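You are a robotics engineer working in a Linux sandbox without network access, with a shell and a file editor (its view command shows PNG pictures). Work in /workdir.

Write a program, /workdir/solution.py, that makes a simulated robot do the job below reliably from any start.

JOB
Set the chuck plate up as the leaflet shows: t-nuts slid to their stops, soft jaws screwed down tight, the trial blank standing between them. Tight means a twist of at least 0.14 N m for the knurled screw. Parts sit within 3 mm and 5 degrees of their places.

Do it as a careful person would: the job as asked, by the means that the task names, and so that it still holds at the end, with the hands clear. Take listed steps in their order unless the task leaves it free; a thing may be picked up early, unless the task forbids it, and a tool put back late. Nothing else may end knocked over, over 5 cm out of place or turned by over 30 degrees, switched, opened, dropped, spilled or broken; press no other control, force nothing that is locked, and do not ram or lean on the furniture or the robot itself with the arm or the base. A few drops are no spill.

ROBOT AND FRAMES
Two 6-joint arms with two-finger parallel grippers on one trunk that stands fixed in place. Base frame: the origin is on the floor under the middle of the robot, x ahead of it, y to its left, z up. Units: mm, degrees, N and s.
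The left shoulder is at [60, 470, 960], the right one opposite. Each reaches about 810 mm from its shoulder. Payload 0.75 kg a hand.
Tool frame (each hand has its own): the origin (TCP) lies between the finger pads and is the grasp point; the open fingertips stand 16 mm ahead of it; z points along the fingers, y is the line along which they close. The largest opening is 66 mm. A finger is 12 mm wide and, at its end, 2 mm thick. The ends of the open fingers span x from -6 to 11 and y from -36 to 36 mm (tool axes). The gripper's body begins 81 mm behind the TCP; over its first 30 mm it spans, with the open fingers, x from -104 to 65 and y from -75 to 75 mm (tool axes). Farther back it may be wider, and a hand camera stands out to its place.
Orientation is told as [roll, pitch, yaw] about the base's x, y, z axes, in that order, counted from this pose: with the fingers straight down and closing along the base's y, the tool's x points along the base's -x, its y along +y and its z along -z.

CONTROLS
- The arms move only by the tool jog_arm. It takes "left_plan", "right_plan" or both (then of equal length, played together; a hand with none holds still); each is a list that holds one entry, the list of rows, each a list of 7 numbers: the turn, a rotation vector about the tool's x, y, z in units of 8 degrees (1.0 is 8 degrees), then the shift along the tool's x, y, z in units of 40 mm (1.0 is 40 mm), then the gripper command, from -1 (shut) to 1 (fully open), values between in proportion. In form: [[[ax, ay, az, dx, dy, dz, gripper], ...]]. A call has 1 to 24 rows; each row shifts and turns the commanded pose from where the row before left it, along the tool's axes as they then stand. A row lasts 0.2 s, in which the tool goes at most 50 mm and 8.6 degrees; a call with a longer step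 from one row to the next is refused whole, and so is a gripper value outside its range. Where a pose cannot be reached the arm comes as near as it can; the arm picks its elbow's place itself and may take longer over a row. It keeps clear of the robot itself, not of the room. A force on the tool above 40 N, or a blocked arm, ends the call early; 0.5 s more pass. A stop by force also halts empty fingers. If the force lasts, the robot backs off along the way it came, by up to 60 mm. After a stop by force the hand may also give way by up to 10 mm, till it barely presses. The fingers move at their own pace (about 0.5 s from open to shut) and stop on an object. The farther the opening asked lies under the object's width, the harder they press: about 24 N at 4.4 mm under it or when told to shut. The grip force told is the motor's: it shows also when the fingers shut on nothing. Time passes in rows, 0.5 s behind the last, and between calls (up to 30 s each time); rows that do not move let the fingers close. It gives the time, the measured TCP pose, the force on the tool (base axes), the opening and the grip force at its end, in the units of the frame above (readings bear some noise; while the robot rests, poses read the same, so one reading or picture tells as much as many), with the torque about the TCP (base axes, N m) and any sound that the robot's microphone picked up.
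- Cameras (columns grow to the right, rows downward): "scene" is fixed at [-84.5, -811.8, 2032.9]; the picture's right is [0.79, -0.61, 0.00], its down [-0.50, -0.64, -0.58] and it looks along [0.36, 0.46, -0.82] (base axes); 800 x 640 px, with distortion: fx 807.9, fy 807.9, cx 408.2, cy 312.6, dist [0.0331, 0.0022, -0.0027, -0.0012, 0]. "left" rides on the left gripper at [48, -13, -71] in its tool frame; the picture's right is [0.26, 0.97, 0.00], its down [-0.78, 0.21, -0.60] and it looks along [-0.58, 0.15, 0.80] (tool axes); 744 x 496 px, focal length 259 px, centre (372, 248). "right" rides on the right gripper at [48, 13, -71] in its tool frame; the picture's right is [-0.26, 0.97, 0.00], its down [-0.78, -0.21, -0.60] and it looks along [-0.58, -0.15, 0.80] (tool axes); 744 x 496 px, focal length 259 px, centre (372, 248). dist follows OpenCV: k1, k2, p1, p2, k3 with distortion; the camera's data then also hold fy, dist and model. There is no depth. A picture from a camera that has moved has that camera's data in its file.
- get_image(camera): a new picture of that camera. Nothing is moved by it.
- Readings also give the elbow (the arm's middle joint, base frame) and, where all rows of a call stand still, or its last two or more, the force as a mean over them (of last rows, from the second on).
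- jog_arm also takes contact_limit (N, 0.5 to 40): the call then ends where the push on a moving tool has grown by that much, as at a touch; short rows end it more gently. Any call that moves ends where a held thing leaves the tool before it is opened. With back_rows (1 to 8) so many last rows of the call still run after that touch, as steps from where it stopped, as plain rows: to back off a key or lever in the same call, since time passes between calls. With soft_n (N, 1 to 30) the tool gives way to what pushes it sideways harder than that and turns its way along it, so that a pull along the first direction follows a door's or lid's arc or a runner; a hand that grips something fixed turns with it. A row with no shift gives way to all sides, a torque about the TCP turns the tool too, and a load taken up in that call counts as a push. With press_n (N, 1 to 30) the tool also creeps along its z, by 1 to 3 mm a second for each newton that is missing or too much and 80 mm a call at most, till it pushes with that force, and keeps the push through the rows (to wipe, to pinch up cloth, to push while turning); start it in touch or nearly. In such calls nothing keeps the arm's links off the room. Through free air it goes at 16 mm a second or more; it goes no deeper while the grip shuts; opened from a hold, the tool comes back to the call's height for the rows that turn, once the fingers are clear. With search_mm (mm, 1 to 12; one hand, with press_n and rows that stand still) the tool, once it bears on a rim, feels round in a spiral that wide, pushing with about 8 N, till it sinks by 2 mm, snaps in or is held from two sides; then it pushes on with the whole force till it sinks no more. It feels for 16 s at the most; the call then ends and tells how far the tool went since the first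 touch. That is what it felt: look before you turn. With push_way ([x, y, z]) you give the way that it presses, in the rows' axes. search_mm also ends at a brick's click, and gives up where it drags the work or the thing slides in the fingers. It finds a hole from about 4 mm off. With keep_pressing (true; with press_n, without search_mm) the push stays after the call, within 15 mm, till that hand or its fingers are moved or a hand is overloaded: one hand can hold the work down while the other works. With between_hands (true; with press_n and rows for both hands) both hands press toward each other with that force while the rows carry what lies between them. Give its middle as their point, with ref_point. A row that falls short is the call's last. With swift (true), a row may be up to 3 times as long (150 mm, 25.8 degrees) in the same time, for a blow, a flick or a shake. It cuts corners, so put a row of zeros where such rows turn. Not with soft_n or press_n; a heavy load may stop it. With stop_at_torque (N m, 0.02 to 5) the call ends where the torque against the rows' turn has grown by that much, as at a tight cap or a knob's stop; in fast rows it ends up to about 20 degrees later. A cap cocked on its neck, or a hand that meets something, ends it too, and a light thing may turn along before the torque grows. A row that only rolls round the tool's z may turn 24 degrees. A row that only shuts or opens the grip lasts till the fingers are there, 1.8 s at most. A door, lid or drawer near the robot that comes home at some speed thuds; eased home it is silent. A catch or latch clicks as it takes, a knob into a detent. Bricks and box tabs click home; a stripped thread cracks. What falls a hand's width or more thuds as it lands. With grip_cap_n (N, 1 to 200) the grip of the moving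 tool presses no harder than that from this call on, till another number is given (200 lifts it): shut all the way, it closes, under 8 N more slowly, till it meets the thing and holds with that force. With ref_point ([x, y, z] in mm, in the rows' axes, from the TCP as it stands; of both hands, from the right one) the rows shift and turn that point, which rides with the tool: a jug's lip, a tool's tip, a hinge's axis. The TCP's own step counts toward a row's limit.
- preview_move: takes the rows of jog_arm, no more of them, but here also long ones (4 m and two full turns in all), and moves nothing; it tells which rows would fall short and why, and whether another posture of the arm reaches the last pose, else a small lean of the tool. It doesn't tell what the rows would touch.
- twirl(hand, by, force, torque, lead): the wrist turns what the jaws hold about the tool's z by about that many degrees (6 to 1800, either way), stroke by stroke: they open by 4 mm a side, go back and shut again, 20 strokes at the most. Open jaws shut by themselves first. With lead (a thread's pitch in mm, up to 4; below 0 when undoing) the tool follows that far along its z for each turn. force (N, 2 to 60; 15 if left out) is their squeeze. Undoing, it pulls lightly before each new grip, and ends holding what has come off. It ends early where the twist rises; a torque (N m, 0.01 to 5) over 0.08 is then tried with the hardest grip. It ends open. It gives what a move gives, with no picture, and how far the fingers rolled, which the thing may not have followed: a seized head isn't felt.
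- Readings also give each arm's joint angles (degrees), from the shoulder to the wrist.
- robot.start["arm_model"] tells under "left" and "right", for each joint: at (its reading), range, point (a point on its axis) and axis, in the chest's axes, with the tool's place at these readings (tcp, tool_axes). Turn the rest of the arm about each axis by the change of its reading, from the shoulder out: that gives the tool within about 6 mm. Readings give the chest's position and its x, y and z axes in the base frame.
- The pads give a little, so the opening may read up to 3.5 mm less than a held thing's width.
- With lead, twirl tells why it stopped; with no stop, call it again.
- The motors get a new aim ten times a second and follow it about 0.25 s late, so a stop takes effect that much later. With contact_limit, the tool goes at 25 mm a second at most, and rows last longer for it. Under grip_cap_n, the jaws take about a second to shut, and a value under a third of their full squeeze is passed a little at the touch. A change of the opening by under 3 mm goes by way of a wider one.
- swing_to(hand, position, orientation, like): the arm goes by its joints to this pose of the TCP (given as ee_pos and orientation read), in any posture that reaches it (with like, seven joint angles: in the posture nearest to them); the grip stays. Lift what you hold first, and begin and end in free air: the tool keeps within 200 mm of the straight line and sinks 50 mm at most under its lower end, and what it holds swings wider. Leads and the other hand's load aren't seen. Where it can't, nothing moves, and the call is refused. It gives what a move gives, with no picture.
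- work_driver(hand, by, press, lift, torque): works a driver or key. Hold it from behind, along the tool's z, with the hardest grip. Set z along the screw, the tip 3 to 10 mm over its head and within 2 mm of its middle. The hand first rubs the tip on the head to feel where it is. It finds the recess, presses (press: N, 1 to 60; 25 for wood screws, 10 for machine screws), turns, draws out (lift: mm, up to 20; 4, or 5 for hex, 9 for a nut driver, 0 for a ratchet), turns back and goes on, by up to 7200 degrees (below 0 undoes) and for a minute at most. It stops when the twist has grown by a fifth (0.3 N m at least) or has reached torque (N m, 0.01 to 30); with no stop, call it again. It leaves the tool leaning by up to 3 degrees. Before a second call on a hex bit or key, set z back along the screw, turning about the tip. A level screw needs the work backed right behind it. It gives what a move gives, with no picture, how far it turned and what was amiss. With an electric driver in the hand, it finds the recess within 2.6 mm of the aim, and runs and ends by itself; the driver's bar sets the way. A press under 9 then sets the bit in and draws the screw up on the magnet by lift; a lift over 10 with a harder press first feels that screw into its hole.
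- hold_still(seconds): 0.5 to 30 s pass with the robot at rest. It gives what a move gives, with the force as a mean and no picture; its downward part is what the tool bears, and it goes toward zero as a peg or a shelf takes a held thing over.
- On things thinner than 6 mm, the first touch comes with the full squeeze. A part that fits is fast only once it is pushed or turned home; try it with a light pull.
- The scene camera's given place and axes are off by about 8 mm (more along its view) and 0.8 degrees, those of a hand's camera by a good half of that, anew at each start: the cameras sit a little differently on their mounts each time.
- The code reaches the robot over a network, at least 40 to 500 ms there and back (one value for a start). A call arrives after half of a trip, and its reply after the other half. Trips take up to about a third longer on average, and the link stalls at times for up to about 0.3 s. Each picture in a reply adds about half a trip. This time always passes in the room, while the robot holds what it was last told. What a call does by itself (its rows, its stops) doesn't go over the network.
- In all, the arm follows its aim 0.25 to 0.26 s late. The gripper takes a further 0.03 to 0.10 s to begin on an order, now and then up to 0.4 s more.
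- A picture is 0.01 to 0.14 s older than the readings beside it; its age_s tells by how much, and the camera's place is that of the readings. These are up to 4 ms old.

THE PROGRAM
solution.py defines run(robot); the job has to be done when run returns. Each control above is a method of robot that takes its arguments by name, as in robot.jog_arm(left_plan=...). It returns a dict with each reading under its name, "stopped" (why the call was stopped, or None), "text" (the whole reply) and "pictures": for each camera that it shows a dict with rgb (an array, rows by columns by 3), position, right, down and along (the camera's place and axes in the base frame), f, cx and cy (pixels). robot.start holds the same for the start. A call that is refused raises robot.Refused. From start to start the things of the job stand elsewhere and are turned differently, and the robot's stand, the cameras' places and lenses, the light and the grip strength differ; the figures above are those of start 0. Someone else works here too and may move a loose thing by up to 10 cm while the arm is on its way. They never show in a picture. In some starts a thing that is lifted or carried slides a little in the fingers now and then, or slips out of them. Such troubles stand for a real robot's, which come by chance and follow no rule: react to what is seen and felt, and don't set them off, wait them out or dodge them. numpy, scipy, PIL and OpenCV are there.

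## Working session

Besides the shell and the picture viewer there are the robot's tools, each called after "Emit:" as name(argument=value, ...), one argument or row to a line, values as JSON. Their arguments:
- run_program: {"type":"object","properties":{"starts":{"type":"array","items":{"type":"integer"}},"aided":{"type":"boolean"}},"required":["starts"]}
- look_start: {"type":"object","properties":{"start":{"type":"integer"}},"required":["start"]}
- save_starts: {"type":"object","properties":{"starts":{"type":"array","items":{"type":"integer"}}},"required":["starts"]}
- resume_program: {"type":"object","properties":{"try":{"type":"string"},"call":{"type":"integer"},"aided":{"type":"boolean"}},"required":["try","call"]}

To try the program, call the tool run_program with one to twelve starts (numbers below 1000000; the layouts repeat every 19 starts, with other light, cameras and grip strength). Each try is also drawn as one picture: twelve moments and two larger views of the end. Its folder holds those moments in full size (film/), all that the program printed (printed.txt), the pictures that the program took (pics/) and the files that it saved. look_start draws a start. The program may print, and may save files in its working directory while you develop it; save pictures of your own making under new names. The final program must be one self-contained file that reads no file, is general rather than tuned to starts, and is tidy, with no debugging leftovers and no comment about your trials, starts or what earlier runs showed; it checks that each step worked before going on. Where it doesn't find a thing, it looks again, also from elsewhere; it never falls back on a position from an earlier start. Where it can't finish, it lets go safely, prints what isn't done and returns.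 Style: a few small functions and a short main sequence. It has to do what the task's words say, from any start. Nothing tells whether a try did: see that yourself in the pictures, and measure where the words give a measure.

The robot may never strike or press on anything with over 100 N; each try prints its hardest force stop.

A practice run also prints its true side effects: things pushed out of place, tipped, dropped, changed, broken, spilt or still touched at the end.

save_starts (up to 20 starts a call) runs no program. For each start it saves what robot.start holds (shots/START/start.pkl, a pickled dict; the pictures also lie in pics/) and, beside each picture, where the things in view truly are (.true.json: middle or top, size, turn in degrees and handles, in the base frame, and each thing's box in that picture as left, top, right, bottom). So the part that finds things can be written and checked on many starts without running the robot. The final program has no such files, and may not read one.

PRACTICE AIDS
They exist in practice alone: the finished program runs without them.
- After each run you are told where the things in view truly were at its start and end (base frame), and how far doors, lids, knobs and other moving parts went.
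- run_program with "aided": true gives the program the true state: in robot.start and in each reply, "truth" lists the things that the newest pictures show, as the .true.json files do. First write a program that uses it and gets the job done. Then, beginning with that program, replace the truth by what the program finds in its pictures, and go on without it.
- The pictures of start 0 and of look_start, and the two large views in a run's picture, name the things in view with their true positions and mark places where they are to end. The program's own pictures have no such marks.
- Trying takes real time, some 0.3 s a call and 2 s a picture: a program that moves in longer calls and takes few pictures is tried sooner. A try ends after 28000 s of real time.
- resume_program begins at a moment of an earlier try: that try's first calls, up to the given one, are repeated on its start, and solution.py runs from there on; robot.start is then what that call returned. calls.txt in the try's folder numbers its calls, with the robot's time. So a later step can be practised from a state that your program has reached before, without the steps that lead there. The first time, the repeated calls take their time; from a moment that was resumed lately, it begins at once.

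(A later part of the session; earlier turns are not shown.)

```bash
cd /workdir; cp -r src src_v31; cp solution.py dev/final_v31.py; sed -n 1150,1185p solution.py; echo ......; sed -n 1390,1600p solution.py
```

```text
        return None
    before, pose = thing.pose, min(found, key=lambda each: apart(each, thing.pose))
    yaw = yaw_of(before) + (wrap(yaw_of(pose) - yaw_of(before), kind.period) if kind.period else 0)
    thing.pose = flat(*pose[:2, 3], kind.base, yaw)
    track_part(arm, view, thing, thing.pose, kind.hidden)
    return apart(before, thing.pose) + abs(wrap(yaw_of(thing.pose) - yaw_of(before))) / 3


def close_in(bench, arm, thing, suits):
    """Bring the open hand over a loose part, measuring it anew; gives the grip to take, if there is one."""
    close = examined = not thing.stands()
    if examined and not examine(bench, arm, thing):
        return lose(bench, thing)
    for _ in range(6):
        grip = best_grip(bench, arm, thing, suits)[1]
        if grip is None:
            break
        hover = shift(z=thing.top() + 10 - (thing.pose @ grip @ TIPS)[2, 3]) @ thing.pose @ grip
        go(bench, arm, drawn_in(arm, hover if close else shift(z=45) @ hover))
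        off = find_again(bench, arm, thing) if thing.stands() else 0
        if off is None:
            if examined or not examine(bench, arm, thing):
                return lose(bench, thing)
            close = examined = True
        elif close and off < 4:
            return grip
        else:
            close = off < 25
    return None


def lose(bench, thing):
    bench.loose.remove(thing)
    bench.lost.append(thing)


......
    view.screens = [(thing.kind.shape, inverse(camera) @ thing.pose) for thing in bench.things()
                    if thing.kind is not BLOCK]
    view.up = camera[2, :3]
    return view, camera


def lying_places(bench, view, camera, around, radius):
    """Points near a pose, on the mat, the plate or the holder, where the picture shows more than bare mat."""
    ticks = np.arange(-radius, radius, 3.0)
    grid = np.dstack(np.meshgrid(ticks, ticks)).reshape(-1, 2) + around[:2, 3]
    grid = grid[bench.inset(grid) > 0]
    places, mat, supports = [], view.mat, [thing for thing in bench.things() if thing not in bench.loose]
    for height in TABLE, FACE, RAIL, RAIL + JAW.height:
        points = layer(grid, height)
        if height > TABLE:
            points = points[bench.distances(points - (0, 0, 3), supports) < 8]
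        cols, rows = view.pixels(apply(inverse(camera), points + (0, 0, 9))).astype(int).T
        pixels = rows.clip(0, mat.shape[0] - 1), cols.clip(0, mat.shape[1] - 1)
        points = points[view.clear[pixels] > mat[pixels]]
        places.append(points[bench.distances(points + (0, 0, 9)) > 3])
    return np.vstack(places)


def sunken_poses(bench, kind):
    """Poses in which a part sits in a hole or a slot."""
    if kind is NUT:
        inside = [bench.slot(number, radius) for number in range(3) for radius in np.arange(SEAT, MOUTH, 5)]
        rolled = [shift(z=RAIL + 7 - FACE) @ pose @ turn(x=roll) @ shift(*-NUT.middle)
                  for pose in inside[::2] for roll in (-50, 50)]
        return inside + rolled
    seats = [seat(bench, kind, number) for number in range(3) if (kind, number) not in bench.fitted]
    if kind is SCREW:
        seats += [shift(z=THREAD) @ pose for pose in seats]
        seats += [shift(z=SCREW.base - TABLE) @ block.pose for block in bench.blocks]
    return seats


def rough_poses(bench, view, camera, kind, around, radius):
    """Poses near a given one in which the part's outline lies best on the picture's edges."""
    places, maps, eye = lying_places(bench, view, camera, around, radius), view.edge_maps(), inverse(camera)
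    tiles, found = np.unique((places - around[:3, 3] + 30) // (60, 60, 10), axis=0, return_inverse=True)[1].ravel(), []
    for tile, rest in itertools.product(np.unique(tiles), kind.rests):
        points = places[tiles == tile]
        middle = points.mean(0)
        offsets = (points - middle) @ eye[:3, :3].T
        for yaw in range(0, max(kind.period, 1) if abs(rest.pose[2, 2]) > 0.9 else 360, 10):
            pose = turn(z=yaw) @ rest.pose
            scores = view.outline_scores(maps, kind.shape, eye @ shift(*middle) @ pose, offsets)
            found.append((scores.max(), shift(*points[scores.argmax()]) @ pose))
    found.sort(key=lambda each: -each[0])
    sunken = [pose for pose in sunken_poses(bench, kind) if apart(pose, around) < radius]
    return [pose for _, pose in found[:40]] + sunken


def hole_shows(view, kind, pose):
    """How clearly the hole in a part's top is seen, from 0 to 1; 1 where it cannot be seen."""
    inside, around = (apply(pose, layer(circle(r, 12), kind.height)) for r in (kind.hole / 2, kind.hole + 1.8))
    if not kind.hole or unit(inside[0]) @ pose[:3, 2] > -0.3 or not view.shows(inside).all():
        return 1.0
    inside, around = (np.median(view.sample(view.grey, view.pixels(points)[None])) for points in (inside, around))
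    return np.clip((around - inside) / 0.2, 0, 1)


def tone_fits(view, kind, pose):
    """Whether the picture is as dark as the part, or as bright, where the part would be."""
    inside = apply(pose, (kind.shape.corners + kind.middle) / 2)
    inside = inside[view.shows(inside)]
    if not len(inside):
        return True
    tone = np.median(view.sample(view.grey, view.pixels(inside)[None])) - view.mat_tone
    return tone < -0.1 if kind in (NUT, SCREW) else tone > -0.55


def refine(shots, kind, pose):
    """The pose that best fits all the pictures, and how well; the plain mat gives fewer false fits than the plate."""
    middle, on_mat = Thing(kind, pose).middle(), Thing(kind, pose).bottom() < TABLE + 2
    state, spread = np.zeros(6), np.diag((4, 4, 1.5, 3, 3, 8) if on_mat else (4, 4, 5, 10, 10, 8)) ** 2.0

    def placed(x):
        return middle @ twist(x) @ inverse(middle) @ pose
    for view, camera in shots:
        state, spread, score = fit_shape(view, kind.shape, lambda x: inverse(camera) @ placed(x), state, spread,
                                         reaches=(7, 5, 3, 2, 2))
        if score < 0.5 - 0.1 * on_mat or not tone_fits(view, kind, inverse(camera) @ placed(state)):
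            return pose, 0.0
    pose, scores, shares = placed(state), [], []
    for view, camera in shots:
        seen, score = fit_pose(view, kind.shape, inverse(camera) @ pose, (1.5, 1.5, 1.5, 0.7, 0.7, 0.7),
                               reaches=(5, 3, 2, 2))
        scores.append(score * (0.7 + 0.3 * hole_shows(view, kind, seen)))
        shares.append(view.shows(apply(seen, view.outline(kind.shape, seen)[0])).mean())
    if on_mat or Thing(kind, pose).bottom() < TABLE:
        pose = shift(z=TABLE - Thing(kind, pose).bottom()) @ pose
    return pose, np.mean(scores) * min(1, 0.55 + max(shares)) + 0.1 * on_mat


def likely_poses(bench, shots, kind, around, radius):
    """Scores and poses, the best first, of a part that lies near a pose and is not yet entered."""
    found = [refine(shots, kind, pose) for pose in rough_poses(bench, *shots[0], kind, around, radius)]
    others = [thing for thing in bench.things() if thing.kind is kind or thing in bench.loose]
    found = [(score, pose) for pose, score in found
             if score > 0.55 and bench.distances(apply(pose, (kind.shape.corners + kind.middle) / 2), others).min() > 1]
    return sorted(found, key=lambda each: -each[0])


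def look_down(bench, arm, place, turn_by, back, height):
    """A view from that far behind a place, with the fingertips at that height or over what stands near."""
    height = max([height] + [thing.top() + 15 for thing in bench.things() if apart(thing.pose, place) < 140])
    pose = flat(*place[:2, 3], 0, heading_to(arm, place) + turn_by) @ tool_pose(-back, 0, height, 0)
    go(bench, arm, drawn_in(arm, pose))
    return arm.view()


def examine(bench, arm, thing):
    """Find out from two sides how a loose part lies; tells whether it is there."""
    middle = thing.middle()
    views = [(look_down(bench, arm, middle, side, 10, thing.top() + 40), arm.q) for side in (-45, 45)]
    bench.loose.remove(thing)
    found = likely_poses(bench, [snapshot(bench, arm, *each) for each in views], thing.kind, middle, 27)
    bench.loose.append(thing)
    if not found or found[0][0] < 0.65:
        return False
    thing.pose = found[0][1]
    if thing.stands():
        thing.pose = flat(*thing.pose[:2, 3], thing.kind.base, yaw_of(thing.pose))
    return True


def hunt(bench, arm, kind, shot, around, radius):
    """Examine the places where a snapshot seems to show a fallen part, and enter it if it is there."""
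    bench.check_time()
    tried = []
    for score, pose in likely_poses(bench, [shot], kind, around, radius):
        thing = Thing(kind, pose)
        if score > 0.68 and len(tried) < 2 and all(apart(thing.middle(), each) > 25 for each in tried):
            tried.append(thing.middle())
            bench.loose.append(thing)
            if examine(bench, arm, thing):
                return
            bench.loose.remove(thing)


def find_lost(bench):
    """Look for the parts that are not where they were thought to be, round where they were last.

    Where a part is missed time and again, the first looks do not take it for granted that it stands.
    """
    while bench.lost:
        thing = bench.lost.pop()
        misses = sum(apart(thing.pose, place) < 20 for place in bench.searched)
        bench.searched.append(thing.pose)
        arm = min(bench.left, bench.right, key=lambda each: apart(thing.pose, each.shoulder) - 80 * each.side)
        arm.grip(66)
        for looks, (turn_by, back) in enumerate(((0, 30), (55, 80), (-55, 80), (0, -70))):
            if not bench.lacks(thing.kind):
                break
            view = look_down(bench, arm, thing.pose, turn_by, back, 890)
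            if looks >= min(misses, 3):
                read_shots(bench, arm, [(view, arm.q)])
            if bench.lacks(thing.kind):
                hunt(bench, arm, thing.kind, snapshot(bench, arm, view, arm.q), thing.pose, 150)


def search_table(bench, kind):
    """Survey half of the table again, for a part of a kind that stands or lies anywhere."""
    arm = min(bench.left, bench.right, key=lambda each: each.surveys)
    if arm.surveys > 4:
        raise Hopeless(f"a {kind.name} is nowhere to be seen")
    for view, q in survey(bench, arm):
        if bench.lacks(kind):
            shot = snapshot(bench, arm, view, q)
            hunt(bench, arm, kind, shot, shot[1] @ shift(0, -30, 260), 240)


# ---------------------------------------------------------------- bringing the plate within reach

RAIL_GRIP = 80, 15      # where the fingers take a rail, in the frame of its slot
GYRATION = 92.0         # how far from its middle the plate's friction acts


def plate_lookouts(bench, arm, pose):
    """Poses near the given one from which the camera sees the plate's rings, the best first."""
    rings, options = apply(bench.plate.pose, RINGS), []
    blockers = [(finger_shape(arm.gap), np.eye(4))] + ([(arm.thing.kind.shape, arm.hold)] if arm.thing else [])
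    tops = [thing.top() for thing in bench.fitted.values()]
    pose = shift(z=max(max(tops + [RAIL]) + 12 - arm.lowest(pose), 0)) @ pose
    for offset in itertools.product(range(-160, 161, 40), range(-160, 161, 40), (0, 30)):
        there = shift(*offset) @ pose
        if arm.overreach(there) > 0 or near_stand(there):
            continue
        camera = there @ arm.model.mount()
        local = apply(inverse(camera), rings)
        sharp = (abs(local[:, :2]) < local[:, 2:] * (1.35, 0.9)).all(1) & (np.linalg.norm(local, axis=1) < 230)
        sharp &= unit(camera[:3, 3] - rings)[:, 2] > 0.55
        for shape, at in ([(shape, there @ at) for shape, at in blockers]
                          + [(thing.kind.shape, thing.pose) for thing in bench.fitted.values()]):
            sharp &= ~shape.hides(apply(inverse(at), rings), (inverse(at) @ camera)[:3, 3])
        over_work = arm.thing is not None and apart(there, bench.plate.pose) < PLATE_RADIUS + 10
        options.append((sharp.sum() - np.linalg.norm(offset) / 45 - over_work, there))
    options.sort(key=lambda each: -each[0])
    return [there for _, there in options]


def measure_plate(bench, arm, pose, limit=15):
    """Measure the plate from near a pose of the tool, and the fitted parts with it."""
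    tried = []
    for there in plate_lookouts(bench, arm, pose):
        if len(tried) < 5 and all(np.linalg.norm(there - each) > 45 for each in tried):
            tried.append(there)
            go(bench, arm, there)
            view, before = arm.view(), bench.plate.pose
```

Emit:
run_program(
  starts=[124,125,126,127,128,130],
)

```text
start 124: the program ran to its end; ended at 1192 s after 798 calls; force stops 0; side effects: none; picture: runs/031_start124/film.png
truly, at the start (base frame, mm): bare chuck plate middle [510.0, 33.0, 761.0], turned -19.0 degrees; t-nut middle [457.0, 383.0, 754.0], turned 9.0 degrees; soft jaw middle [377.0, -149.0, 757.0], turned 166.0 degrees; t-nut middle [324.0, 366.0, 754.0], turned -36.0 degrees; soft jaw middle [352.0, -231.0, 757.0], turned -169.0 degrees; t-nut middle [460.0, 279.0, 754.0], turned -56.0 degrees; soft jaw middle [451.0, -326.0, 757.0], turned -162.0 degrees; trial blank middle [494.0, -150.0, 777.0], turned 98.0 degrees; knurled screw middle [551.0, 330.0, 765.0], turned -101.0 degrees; knurled screw middle [541.0, 281.0, 765.0], turned -101.0 degrees; knurled screw middle [532.0, 232.0, 765.0], turned -101.0 degrees; screw holder middle [541.0, 281.0, 751.0], turned -101.0 degrees
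truly, at the end (base frame, mm): bare chuck plate middle [432.0, 121.0, 761.0], turned -31.0 degrees; soft jaw middle [484.0, 90.0, 799.0], turned -31.0 degrees; soft jaw middle [432.0, 181.0, 799.0], turned 89.0 degrees; soft jaw middle [379.0, 91.0, 799.0], turned -151.0 degrees; trial blank middle [432.0, 120.0, 819.0], turned 109.0 degrees; knurled screw middle [488.0, 87.0, 807.0], turned -159.0 degrees; knurled screw middle [374.0, 88.0, 807.0], turned -161.0 degrees; knurled screw middle [433.0, 186.0, 807.0], turned -138.0 degrees; screw holder middle [541.0, 281.0, 751.0], turned -101.0 degrees

start 125: the program ran to its end; ended at 1696 s after 1075 calls; force stops 0; side effects: none; picture: runs/031_start125/film.png
truly, at the start (base frame, mm): bare chuck plate middle [455.0, 20.0, 761.0], turned 180.0 degrees; t-nut middle [346.0, 367.0, 754.0], turned -22.0 degrees; soft jaw middle [373.0, -185.0, 757.0], turned -143.0 degrees; t-nut middle [274.0, 269.0, 754.0], turned -2.0 degrees; soft jaw middle [346.0, -270.0, 757.0], turned 155.0 degrees; t-nut middle [349.0, 263.0, 754.0], turned -135.0 degrees; soft jaw middle [488.0, -369.0, 757.0], turned -153.0 degrees; trial blank middle [532.0, -213.0, 777.0], turned 59.0 degrees; knurled screw middle [450.0, 367.0, 765.0], turned -54.0 degrees; knurled screw middle [479.0, 327.0, 765.0], turned -54.0 degrees; knurled screw middle [509.0, 287.0, 765.0], turned -54.0 degrees; leaflet middle [709.0, 55.0, 873.0], turned -90.0 degrees
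truly, at the end (base frame, mm): bare chuck plate middle [387.0, 100.0, 761.0], turned 179.0 degrees; soft jaw middle [418.0, 153.0, 799.0], turned 59.0 degrees; soft jaw middle [327.0, 101.0, 799.0], turned 179.0 degrees; soft jaw middle [417.0, 47.0, 799.0], turned -61.0 degrees; trial blank middle [387.0, 99.0, 819.0], turned 71.0 degrees; knurled screw middle [421.0, 157.0, 807.0], turned -112.0 degrees; knurled screw middle [322.0, 101.0, 807.0], turned -133.0 degrees; knurled screw middle [419.0, 43.0, 807.0], turned -107.0 degrees; screw holder middle [479.0, 327.0, 751.0], turned -54.0 degrees
Mishap: no blank could be taken up.

start 126: the program ran to its end; ended at 1218 s after 803 calls; force stops 0; side effects: none; picture: runs/031_start126/film.png
truly, at the start (base frame, mm): bare chuck plate middle [455.0, 70.0, 761.0], turned -180.0 degrees; t-nut middle [323.0, 448.0, 754.0], turned 106.0 degrees; soft jaw middle [462.0, -175.0, 757.0], turned -19.0 degrees; t-nut middle [273.0, 285.0, 754.0], turned -23.0 degrees; soft jaw middle [438.0, -96.0, 757.0], turned 166.0 degrees; t-nut middle [420.0, 307.0, 754.0], turned 105.0 degrees; soft jaw middle [299.0, -258.0, 757.0], turned -149.0 degrees; trial blank middle [586.0, -164.0, 777.0], turned -114.0 degrees; knurled screw middle [482.0, 390.0, 765.0], turned -63.0 degrees; knurled screw middle [505.0, 345.0, 765.0], turned -63.0 degrees; knurled screw middle [527.0, 300.0, 765.0], turned -63.0 degrees; screw holder middle [505.0, 345.0, 751.0], turned -63.0 degrees
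truly, at the end (base frame, mm): bare chuck plate middle [409.0, 112.0, 761.0], turned -151.0 degrees; soft jaw middle [356.0, 82.0, 799.0], turned -152.0 degrees; soft jaw middle [410.0, 173.0, 799.0], turned 89.0 degrees; soft jaw middle [462.0, 80.0, 799.0], turned -31.0 degrees; trial blank middle [410.0, 111.0, 819.0], turned -100.0 degrees; knurled screw middle [352.0, 80.0, 807.0], turned -132.0 degrees; knurled screw middle [410.0, 177.0, 807.0], turned -118.0 degrees; knurled screw middle [466.0, 78.0, 807.0], turned -115.0 degrees; screw holder middle [505.0, 345.0, 751.0], turned -63.0 degrees

start 127: the program ran to its end; ended at 1296 s after 754 calls; force stops 0; side effects: none; picture: runs/031_start127/film.png
truly, at the start (base frame, mm): bare chuck plate middle [461.0, 103.0, 761.0], turned -42.0 degrees; t-nut middle [338.0, 447.0, 754.0], turned -15.0 degrees; soft jaw middle [398.0, -103.0, 757.0], turned 169.0 degrees; t-nut middle [317.0, 385.0, 754.0], turned -17.0 degrees; soft jaw middle [400.0, -170.0, 757.0], turned 178.0 degrees; t-nut middle [374.0, 386.0, 754.0], turned -103.0 degrees; soft jaw middle [472.0, -272.0, 757.0], turned 147.0 degrees; trial blank middle [490.0, -107.0, 777.0], turned -69.0 degrees; knurled screw middle [513.0, 400.0, 765.0], turned -117.0 degrees; knurled screw middle [490.0, 356.0, 765.0], turned -117.0 degrees; knurled screw middle [468.0, 311.0, 765.0], turned -117.0 degrees; screw holder middle [490.0, 356.0, 751.0], turned -117.0 degrees; leaflet middle [763.0, 184.0, 873.0], turned -87.0 degrees
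truly, at the end (base frame, mm): bare chuck plate middle [425.0, 122.0, 761.0], turned -22.0 degrees; soft jaw middle [481.0, 99.0, 799.0], turned -23.0 degrees; soft jaw middle [416.0, 182.0, 799.0], turned 97.0 degrees; soft jaw middle [377.0, 85.0, 799.0], turned -142.0 degrees; trial blank middle [425.0, 122.0, 819.0], turned -43.0 degrees; knurled screw middle [416.0, 187.0, 807.0], turned -172.0 degrees; knurled screw middle [486.0, 97.0, 807.0], turned -167.0 degrees; knurled screw middle [373.0, 81.0, 807.0], turned 178.0 degrees; screw holder middle [490.0, 356.0, 751.0], turned -117.0 degrees; green sensor lead middle [383.0, 755.0, 743.0]; green plug middle [521.0, 731.0, 746.0], turned -90.0 degrees

start 128: the program ran to its end; ended at 1311 s after 920 calls; force stops 0; side effects: none; picture: runs/031_start128/film.png
truly, at the start (base frame, mm): bare chuck plate middle [541.0, 147.0, 761.0], turned 113.0 degrees; t-nut middle [514.0, 361.0, 754.0], turned 5.0 degrees; soft jaw middle [446.0, -84.0, 757.0], turned 163.0 degrees; t-nut middle [446.0, 443.0, 754.0], turned -14.0 degrees; soft jaw middle [561.0, -218.0, 757.0], turned -173.0 degrees; t-nut middle [434.0, 345.0, 754.0], turned -5.0 degrees; soft jaw middle [405.0, -229.0, 757.0], turned 145.0 degrees; trial blank middle [667.0, -170.0, 777.0], turned -22.0 degrees; knurled screw middle [604.0, 444.0, 765.0], turned -89.0 degrees; knurled screw middle [606.0, 394.0, 765.0], turned -89.0 degrees; knurled screw middle [607.0, 344.0, 765.0], turned -89.0 degrees; screw holder middle [606.0, 394.0, 751.0], turned -89.0 degrees
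truly, at the end (base frame, mm): bare chuck plate middle [481.0, 197.0, 761.0], turned 73.0 degrees; soft jaw middle [524.0, 153.0, 799.0], turned -47.0 degrees; soft jaw middle [422.0, 183.0, 799.0], turned -167.0 degrees; soft jaw middle [498.0, 255.0, 799.0], turned 72.0 degrees; trial blank middle [481.0, 198.0, 819.0], turned -17.0 degrees; knurled screw middle [527.0, 149.0, 807.0], turned 164.0 degrees; knurled screw middle [500.0, 260.0, 807.0], turned -132.0 degrees; knurled screw middle [417.0, 182.0, 807.0], turned -151.0 degrees; screw holder middle [606.0, 394.0, 751.0], turned -89.0 degrees

start 130: the program ran to its end; ended at 1064 s after 734 calls; force stops 0; side effects: none; picture: runs/031_start130/film.png
truly, at the start (base frame, mm): bare chuck plate middle [441.0, 106.0, 761.0], turned -104.0 degrees; t-nut middle [403.0, 509.0, 754.0], turned 2.0 degrees; soft jaw middle [442.0, -87.0, 757.0], turned -18.0 degrees; t-nut middle [334.0, 438.0, 754.0], turned 26.0 degrees; soft jaw middle [303.0, -179.0, 757.0], turned -173.0 degrees; t-nut middle [342.0, 282.0, 754.0], turned 19.0 degrees; soft jaw middle [314.0, -276.0, 757.0], turned 157.0 degrees; trial blank middle [558.0, -138.0, 777.0], turned 104.0 degrees; knurled screw middle [426.0, 384.0, 765.0], turned -84.0 degrees; knurled screw middle [431.0, 334.0, 765.0], turned -84.0 degrees; knurled screw middle [436.0, 284.0, 765.0], turned -84.0 degrees; screw holder middle [431.0, 334.0, 751.0], turned -84.0 degrees
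truly, at the end (base frame, mm): bare chuck plate middle [441.0, 106.0, 761.0], turned -104.0 degrees; soft jaw middle [500.0, 123.0, 799.0], turned 15.0 degrees; t-nut middle [394.0, 152.0, 781.0], turned -45.0 degrees; soft jaw middle [398.0, 149.0, 799.0], turned 136.0 degrees; soft jaw middle [426.0, 47.0, 799.0], turned -105.0 degrees; trial blank middle [440.0, 106.0, 819.0], turned 119.0 degrees; knurled screw middle [504.0, 124.0, 807.0], turned -142.0 degrees; knurled screw middle [425.0, 42.0, 807.0], turned -140.0 degrees; knurled screw middle [394.0, 152.0, 807.0], turned -122.0 degrees; screw holder middle [431.0, 334.0, 751.0], turned -84.0 degrees
```

```bash
cd /workdir; cmp solution.py dev/final_v31.py && echo same; for s in 124 125 126 127 128 130; do echo "== $s"; cat runs/031_start$s/printed.txt; done
```

```text
same
== 124
== 125
Mishap: no blank could be taken up.
== 126
== 127
== 128
== 130
```

View /workdir/runs/031_start125/film.png

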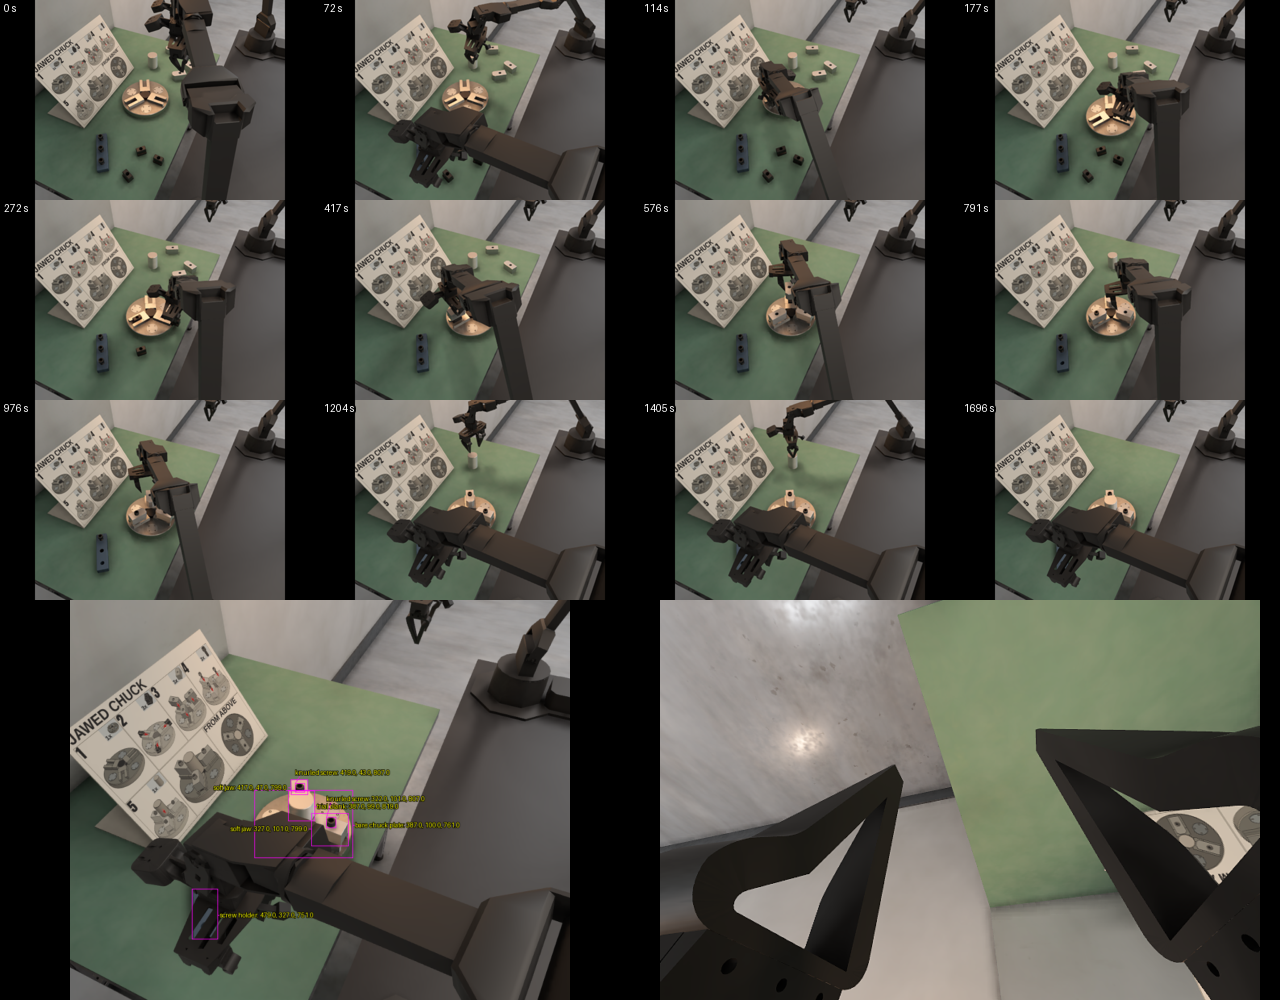

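Emit:
run_program(
  starts=[131,133,134,135],
)

```text
start 131: the program ran to its end; ended at 1539 s after 973 calls; force stops 0; side effects: none; picture: runs/032_start131/film.png
truly, at the start (base frame, mm): bare chuck plate middle [405.0, 20.0, 761.0], turned -180.0 degrees; t-nut middle [340.0, 238.0, 754.0], turned 5.0 degrees; soft jaw middle [421.0, -221.0, 757.0], turned -103.0 degrees; t-nut middle [331.0, 162.0, 754.0], turned 10.0 degrees; soft jaw middle [318.0, -199.0, 757.0], turned 2.0 degrees; t-nut middle [271.0, 231.0, 754.0], turned -8.0 degrees; soft jaw middle [294.0, -309.0, 757.0], turned -167.0 degrees; trial blank middle [523.0, -192.0, 777.0], turned 105.0 degrees; knurled screw middle [475.0, 334.0, 765.0], turned -64.0 degrees; knurled screw middle [498.0, 290.0, 765.0], turned -64.0 degrees; knurled screw middle [520.0, 245.0, 765.0], turned -64.0 degrees; screw holder middle [498.0, 290.0, 751.0], turned -64.0 degrees; leaflet middle [735.0, 106.0, 873.0], turned -97.0 degrees
truly, at the end (base frame, mm): bare chuck plate middle [354.0, 66.0, 761.0], turned -159.0 degrees; soft jaw middle [297.0, 45.0, 799.0], turned -160.0 degrees; soft jaw middle [363.0, 126.0, 799.0], turned 80.0 degrees; soft jaw middle [401.0, 28.0, 799.0], turned -40.0 degrees; trial blank middle [353.0, 67.0, 819.0], turned 143.0 degrees; knurled screw middle [292.0, 43.0, 807.0], turned -136.0 degrees; knurled screw middle [405.0, 24.0, 807.0], turned -138.0 degrees; knurled screw middle [365.0, 131.0, 807.0], turned -118.0 degrees; screw holder middle [498.0, 290.0, 751.0], turned -64.0 degrees
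Mishap: no soft jaw could be taken up.

start 133: the program ran to its end; ended at 1419 s after 1002 calls; force stops 1, the hardest at 40 N; side effects: none; picture: runs/032_start133/film.png
truly, at the start (base frame, mm): bare chuck plate middle [555.0, 20.0, 761.0], turned 180.0 degrees; t-nut middle [430.0, 416.0, 754.0], turned -29.0 degrees; soft jaw middle [491.0, -179.0, 757.0], turned 159.0 degrees; t-nut middle [429.0, 338.0, 754.0], turned -36.0 degrees; soft jaw middle [576.0, -259.0, 757.0], turned -142.0 degrees; t-nut middle [420.0, 166.0, 754.0], turned -92.0 degrees; soft jaw middle [475.0, -273.0, 757.0], turned -161.0 degrees; trial blank middle [586.0, -147.0, 777.0], turned 58.0 degrees; knurled screw middle [563.0, 333.0, 765.0], turned -124.0 degrees; knurled screw middle [535.0, 291.0, 765.0], turned -124.0 degrees; knurled screw middle [508.0, 249.0, 765.0], turned -124.0 degrees; screw holder middle [535.0, 291.0, 751.0], turned -124.0 degrees
truly, at the end (base frame, mm): bare chuck plate middle [428.0, 126.0, 761.0], turned -148.0 degrees; t-nut middle [426.0, 192.0, 781.0], turned -88.0 degrees; soft jaw middle [481.0, 97.0, 799.0], turned -29.0 degrees; soft jaw middle [376.0, 94.0, 799.0], turned -148.0 degrees; soft jaw middle [426.0, 187.0, 799.0], turned 91.0 degrees; trial blank middle [428.0, 126.0, 819.0], turned 72.0 degrees; knurled screw middle [486.0, 95.0, 807.0], turned 162.0 degrees; knurled screw middle [372.0, 91.0, 807.0], turned 162.0 degrees; knurled screw middle [426.0, 192.0, 807.0], turned -168.0 degrees; screw holder middle [535.0, 291.0, 751.0], turned -124.0 degrees
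Mishap: the left arm: stopped in row 1 (left hand): the force on the tool passed its limit at 40 N (the readings are from after the stop); the commanded pose is now the measured one.

start 134: the program ran to its end; ended at 1488 s after 887 calls; force stops 0; side effects: none; picture: runs/032_start134/film.png
truly, at the start (base frame, mm): bare chuck plate middle [536.0, 123.0, 761.0], turned 0.0 degrees; t-nut middle [379.0, 445.0, 754.0], turned -14.0 degrees; soft jaw middle [422.0, -100.0, 757.0], turned 172.0 degrees; t-nut middle [456.0, 441.0, 754.0], turned 14.0 degrees; soft jaw middle [561.0, -183.0, 757.0], turned 179.0 degrees; t-nut middle [461.0, 276.0, 754.0], turned 15.0 degrees; soft jaw middle [471.0, -220.0, 757.0], turned 19.0 degrees; trial blank middle [644.0, -141.0, 777.0], turned 104.0 degrees; knurled screw middle [553.0, 484.0, 765.0], turned -109.0 degrees; knurled screw middle [537.0, 437.0, 765.0], turned -109.0 degrees; knurled screw middle [521.0, 389.0, 765.0], turned -109.0 degrees
truly, at the end (base frame, mm): bare chuck plate middle [479.0, 182.0, 761.0], turned -43.0 degrees; soft jaw middle [524.0, 140.0, 799.0], turned -44.0 degrees; soft jaw middle [421.0, 164.0, 799.0], turned -164.0 degrees; soft jaw middle [493.0, 241.0, 799.0], turned 76.0 degrees; trial blank middle [480.0, 182.0, 819.0], turned 108.0 degrees; knurled screw middle [527.0, 136.0, 807.0], turned 78.0 degrees; knurled screw middle [494.0, 245.0, 807.0], turned -170.0 degrees; knurled screw middle [416.0, 162.0, 807.0], turned -176.0 degrees; screw holder middle [537.0, 437.0, 751.0], turned -109.0 degrees; green sensor lead middle [483.0, 755.0, 743.0]
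Mishap: the screw is not in its seat.

start 135: the program ran to its end; ended at 1283 s after 761 calls; force stops 0; side effects: none; picture: runs/032_start135/film.png
truly, at the start (base frame, mm): bare chuck plate middle [458.0, 85.0, 761.0], turned 180.0 degrees; t-nut middle [405.0, 462.0, 754.0], turned -32.0 degrees; soft jaw middle [297.0, -22.0, 757.0], turned -170.0 degrees; t-nut middle [279.0, 383.0, 754.0], turned 157.0 degrees; soft jaw middle [311.0, -187.0, 757.0], turned -179.0 degrees; t-nut middle [351.0, 287.0, 754.0], turned 0.0 degrees; soft jaw middle [437.0, -292.0, 757.0], turned -149.0 degrees; trial blank middle [553.0, -153.0, 777.0], turned -156.0 degrees; knurled screw middle [564.0, 345.0, 765.0], turned -98.0 degrees; knurled screw middle [557.0, 295.0, 765.0], turned -98.0 degrees; knurled screw middle [550.0, 246.0, 765.0], turned -98.0 degrees; screw holder middle [557.0, 295.0, 751.0], turned -98.0 degrees; leaflet middle [734.0, 41.0, 873.0], turned -98.0 degrees
truly, at the end (base frame, mm): bare chuck plate middle [424.0, 114.0, 761.0], turned -158.0 degrees; soft jaw middle [473.0, 76.0, 799.0], turned -38.0 degrees; soft jaw middle [432.0, 174.0, 799.0], turned 81.0 degrees; soft jaw middle [368.0, 91.0, 799.0], turned -159.0 degrees; trial blank middle [425.0, 114.0, 819.0], turned -137.0 degrees; knurled screw middle [476.0, 73.0, 807.0], turned -151.0 degrees; knurled screw middle [433.0, 179.0, 807.0], turned -150.0 degrees; knurled screw middle [364.0, 89.0, 807.0], turned -153.0 degrees; screw holder middle [557.0, 295.0, 751.0], turned -98.0 degrees
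```

```bash
cd /workdir; cmp solution.py dev/final_v31.py && echo same; cat > dev/judge.py <<'EOF'
import numpy as np
R = {
124: ((432,121,-31), [(484,90,-31),(432,181,89),(379,91,-151)], (432,120), [(488,87),(374,88),(433,186)], (510,33)),
125: ((387,100,179), [(418,153,59),(327,101,179),(417,47,-61)], (387,99), [(421,157),(322,101),(419,43)], (455,20)),
126: ((409,112,-151), [(356,82,-152),(410,173,89),(462,80,-31)], (410,111), [(352,80),(410,177),(466,78)], (455,70)),
127: ((425,122,-22), [(481,99,-23),(416,182,97),(377,85,-142)], (425,122), [(416,187),(486,97),(373,81)], (461,103)),
128: ((481,197,73), [(524,153,-47),(422,183,-167),(498,255,72)], (481,198), [(527,149),(500,260),(417,182)], (541,147)),
130: ((441,106,-104), [(500,123,15),(398,149,136),(426,47,-105)], (440,106), [(504,124),(425,42),(394,152)], (441,106)),
131: ((354,66,-159), [(297,45,-160),(363,126,80),(401,28,-40)], (353,67), [(292,43),(405,24),(365,131)], (405,20)),
133: ((428,126,-148), [(481,97,-29),(376,94,-148),(426,187,91)], (428,126), [(486,95),(372,91),(426,192)], (555,20)),
134: ((479,182,-43), [(524,140,-44),(421,164,-164),(493,241,76)], (480,182), [(527,136),(494,245),(416,162)], (536,123)),
135: ((424,114,-158), [(473,76,-38),(432,174,81),(368,91,-159)], (425,114), [(476,73),(433,179),(364,89)], (458,85)),
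}
for s,(p,j,b,sc,p0) in R.items():
    c=np.array(p[:2])
    print(s,'jaw r',[round(float(np.hypot(*(np.array(x[:2])-c))),1) for x in j],'yaw',[(x[2]-p[2]+60)%120-60 for x in j],
      'screw r',[round(float(np.hypot(*(np.array(x)-c))),1) for x in sc],'blank',round(float(np.hypot(*(np.array(b)-c))),1),'plate slid',round(float(np.hypot(*(np.array(p0)-c)))))
EOF
python3 dev/judge.py; ls runs/032_start133; head -5 runs/032_start133/calls.txt; grep -n -i "twirl" runs/032_start133/calls.txt | head -20; grep -n "def tighten" -A48 solution.py
```

```text
same
124 jaw r [60.5, 60.0, 60.9] yaw [0, 0, 0] screw r [65.5, 66.7, 65.0] blank 1.0 plate slid 118
125 jaw r [61.4, 60.0, 60.9] yaw [0, 0, 0] screw r [66.4, 65.0, 65.4] blank 1.0 plate slid 105
126 jaw r [60.9, 61.0, 61.9] yaw [-1, 0, 0] screw r [65.4, 65.0, 66.4] blank 1.4 plate slid 62
127 jaw r [60.5, 60.7, 60.6] yaw [-1, -1, 0] screw r [65.6, 65.9, 66.2] blank 0.0 plate slid 41
128 jaw r [61.5, 60.6, 60.4] yaw [0, 0, -1] screw r [66.5, 65.8, 65.7] blank 1.0 plate slid 78
130 jaw r [61.4, 60.8, 60.9] yaw [-1, 0, -1] screw r [65.5, 66.0, 65.8] blank 1.0 plate slid 0
131 jaw r [60.7, 60.7, 60.4] yaw [-1, -1, -1] screw r [66.1, 66.1, 65.9] blank 1.4 plate slid 69
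133 jaw r [60.4, 61.1, 61.0] yaw [-1, 0, -1] screw r [65.8, 66.0, 66.0] blank 0.0 plate slid 165
134 jaw r [61.6, 60.7, 60.6] yaw [-1, -1, -1] screw r [66.5, 64.8, 66.1] blank 1.0 plate slid 82
135 jaw r [62.0, 60.5, 60.5] yaw [0, -1, -1] screw r [66.2, 65.6, 65.0] blank 1.0 plate slid 45
calls.txt
film
film.png
pics
printed.txt
solution.py
1 0.8 s swing_to
2 3.4 s jog_arm
3 4.2 s swing_to
4 6.7 s jog_arm
5 6.8 s get_image
1982:def tighten(bench, number):
1983-    """Screw a jaw down, with its nut at the stop."""
1984-    arm = bench.left
1985-    for _ in range(10):
1986-        resists = run_in(bench, number)
1987-        if not resists:
1988-            continue
1989-        grip_head(bench, number, 0)
1990-        arm.roll(-60, 12)
1991-        nudge_inward(bench, number)
1992-        arm.move(arm.pose)
1993-        bench.fitted[SCREW, number].pose[:2, 3] = seat(bench, SCREW, number)[:2, 3]
1994-        if wring(arm, 2) < TIGHT / 2:
1995-            continue
1996-        twists = []
1997-        for _ in range(2):
1998-            grip_head(bench, number, -70, press=4)
1999-            twists.append(wring(arm, 7))
2000-        if max(twists) >= TIGHT:
2001-            release(arm, 14)
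2002-            bench.fitted[SCREW, number].pose = seat(bench, SCREW, number)
2003-            return
2004-    raise Trouble("the screw does not become tight")
2005-
2006-
2007-# ---------------------------------------------------------------- the job
2008-
2009-def take_stock(bench):
2010-    """Find the plate and the parts; where some are missing, look again from other places."""
2011-    if bench.plate is None:
2012-        survey(bench, bench.left)
2013-    for arm in bench.right, bench.left, bench.right:
2014-        if len(bench.loose) < len(PARTS) or not arm.surveys:
2015-            survey(bench, arm)
2016-
2017-
2018-def place(bench, kind, number):
2019-    """Have a part in its seat, with the one that it sits on."""
2020-    if (kind, number) not in bench.fitted:
2021-        if kind in (JAW, SCREW):
2022-            place(bench, NUT if kind is JAW else JAW, number)
2023-        fit(bench, kind, number)
2024-    confirm(bench, kind, number)
2025-
2026-
2027-def set_part(bench, kind, number):
2028-    place(bench, kind, number)
2029-    if kind is SCREW:
2030-        tighten(bench, number)
```

View /workdir/runs/032_start133/film.png

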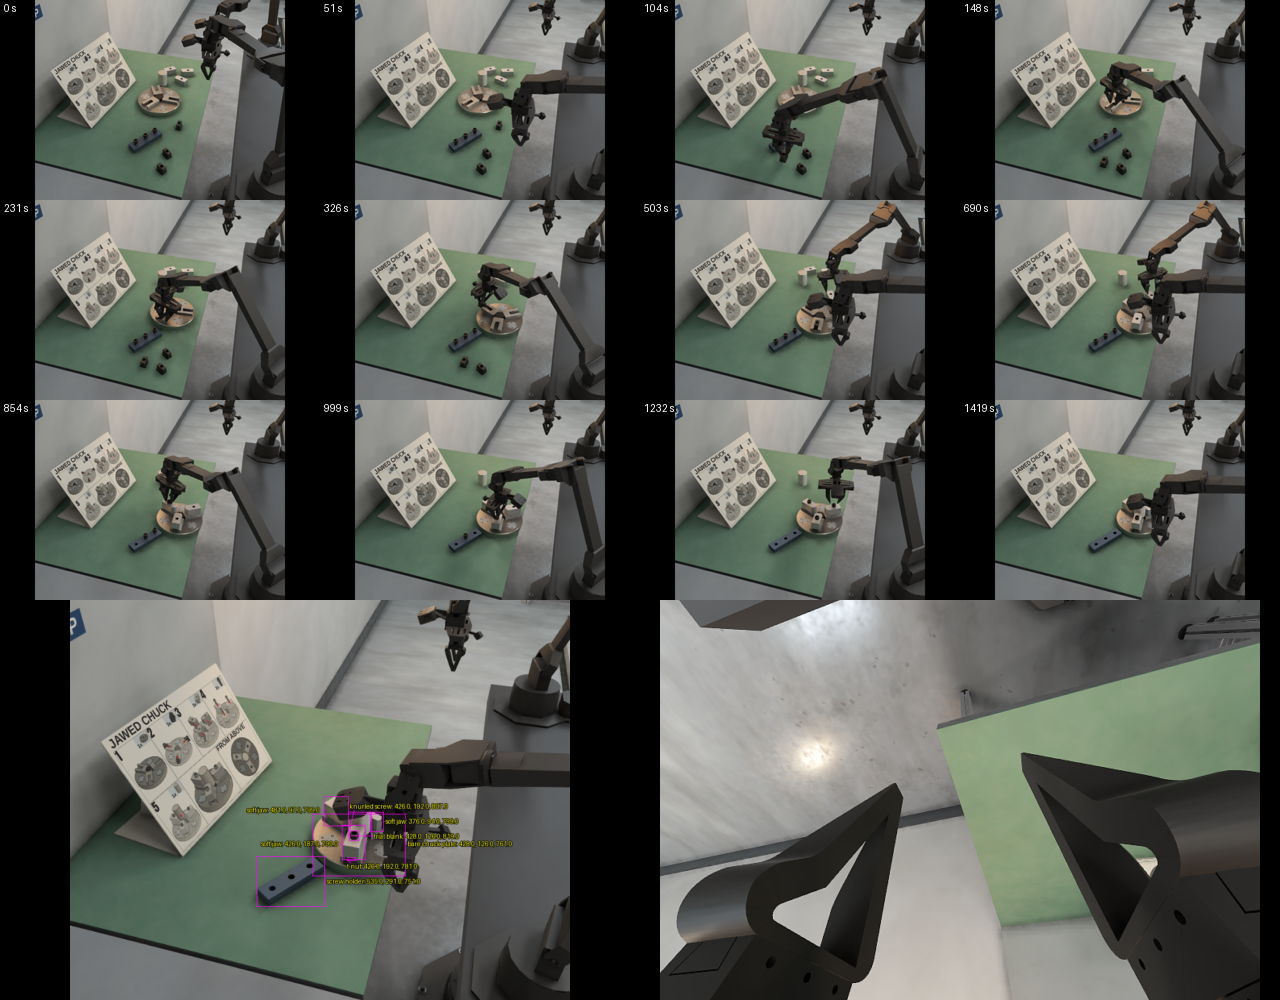

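View /workdir/runs/032_start134/film.png

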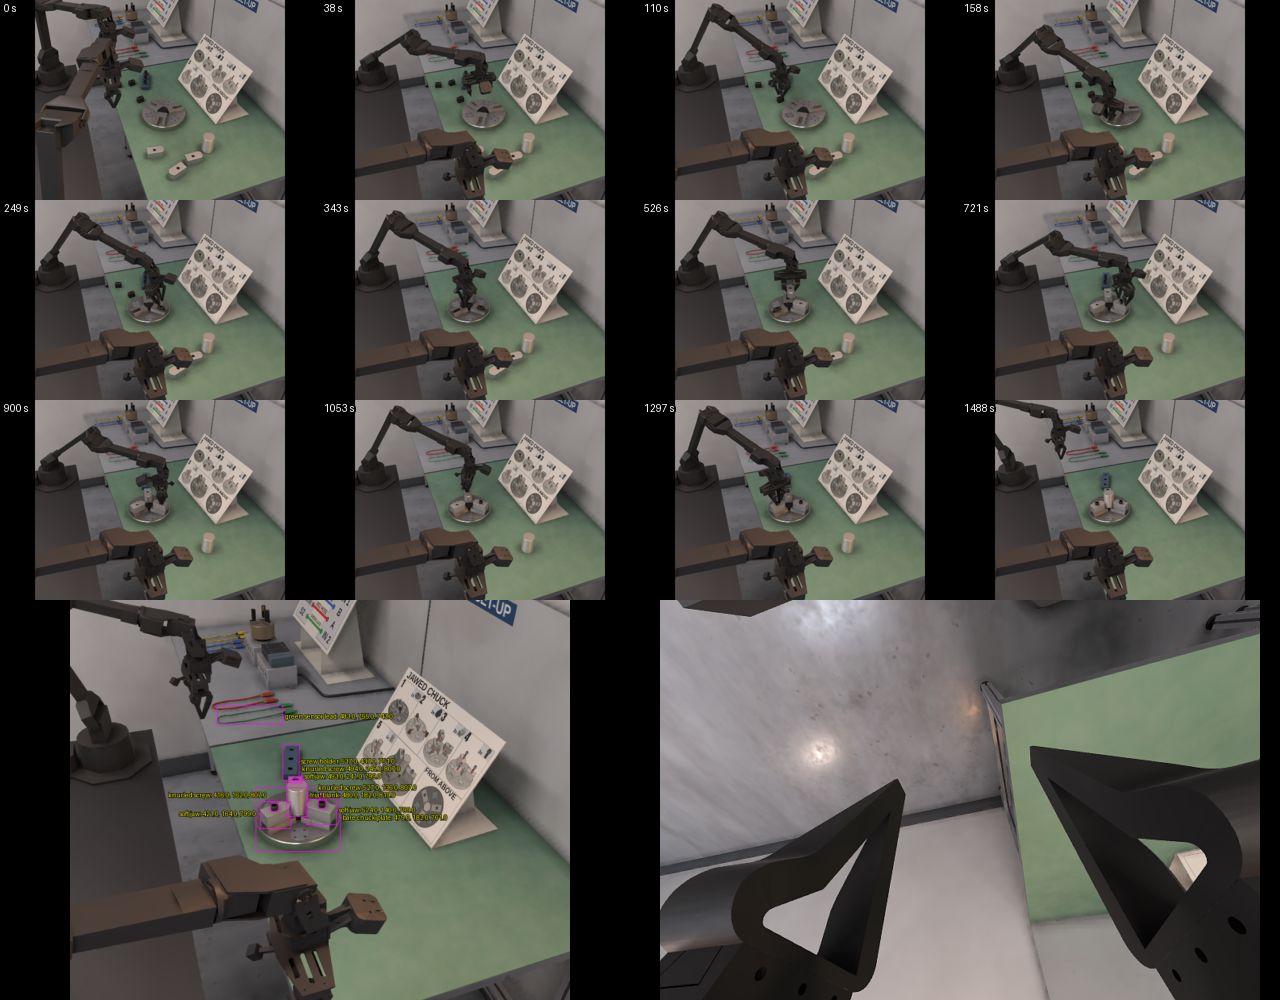

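```bash
cd /workdir; cmp solution.py runs/032_start133/solution.py && echo "identical to the tested file"; grep -n "open(\|pickle\|truth\|imwrite\|np.load\|json" solution.py; grep -n -i "trial \|start [0-9]\|earlier run\|debug" solution.py; grep -n "^TIGHT\|^import\|^from" solution.py; grep -n "print(" solution.py; cat runs/032_start13[1345]/printed.txt; sed -n 2030,2082p solution.py
```

```text
identical to the tested file
1:"""Set up the chuck plate: t-nuts, soft jaws, knurled screws and the trial blank.
6:import contextlib
7:import functools
8:import itertools
9:from collections import namedtuple
11:import cv2
12:import numpy as np
13:from scipy.ndimage import maximum_filter1d
14:from scipy.spatial import ConvexHull
15:from scipy.spatial.transform import Rotation
24:TIGHT = 0.14        # N m
2061:            print(f"Mishap: {trouble}.")
2078:        print(f"Gave up: {trouble}. Not done:", ", ".join(f"{kind.name} {number + 1}" for kind, number in to_do))
2082:        print(f"The hands are not clear: {trouble}.")
Mishap: no soft jaw could be taken up.
Mishap: the left arm: stopped in row 1 (left hand): the force on the tool passed its limit at 40 N (the readings are from after the stop); the commanded pose is now the measured one.
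Mishap: the screw is not in its seat.
        tighten(bench, number)


def recover(bench):
    """After a mishap: empty and lift both hands, and note what they have lost or left in a slot."""
    for arm in bench.left, bench.right:
        thing, arm.slack = arm.thing, arm.slack / 2
        if thing and (arm.has_lost() or in_slot(bench, thing, arm.pose @ arm.hold)):
            thing.pose, arm.thing = arm.pose @ arm.hold, None
            bench.lost.append(thing)
        if arm.thing:
            put_down(bench, arm, any_grip)
        elif arm.lowest(arm.pose) < 845:
            release(arm, arm.gap)


def withdraw(bench):
    """Leave the work with empty hands."""
    recover(bench)
    park(bench.left)
    park(bench.right)


def persist(bench, step, *arguments):
    """Do a step, starting it again after each mishap."""
    for attempt in range(12):
        try:
            if attempt:
                recover(bench)
            return step(bench, *arguments)
        except Trouble as trouble:
            print(f"Mishap: {trouble}.")
            last = trouble
    raise last


PARTS = [(kind, number) for kind in (NUT, JAW, SCREW) for number in range(3)] + [(BLANK, 0)]


def run(robot):
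    bench, to_do = Bench(robot), list(PARTS)
    try:
        persist(bench, take_stock)
        persist(bench, bring_plate_near)
        while to_do:
            persist(bench, set_part, *to_do[0])
            to_do.pop(0)
    except Exception as trouble:
        print(f"Gave up: {trouble}. Not done:", ", ".join(f"{kind.name} {number + 1}" for kind, number in to_do))
    try:
        persist(bench, withdraw)
    except Trouble as trouble:
        print(f"The hands are not clear: {trouble}.")
```

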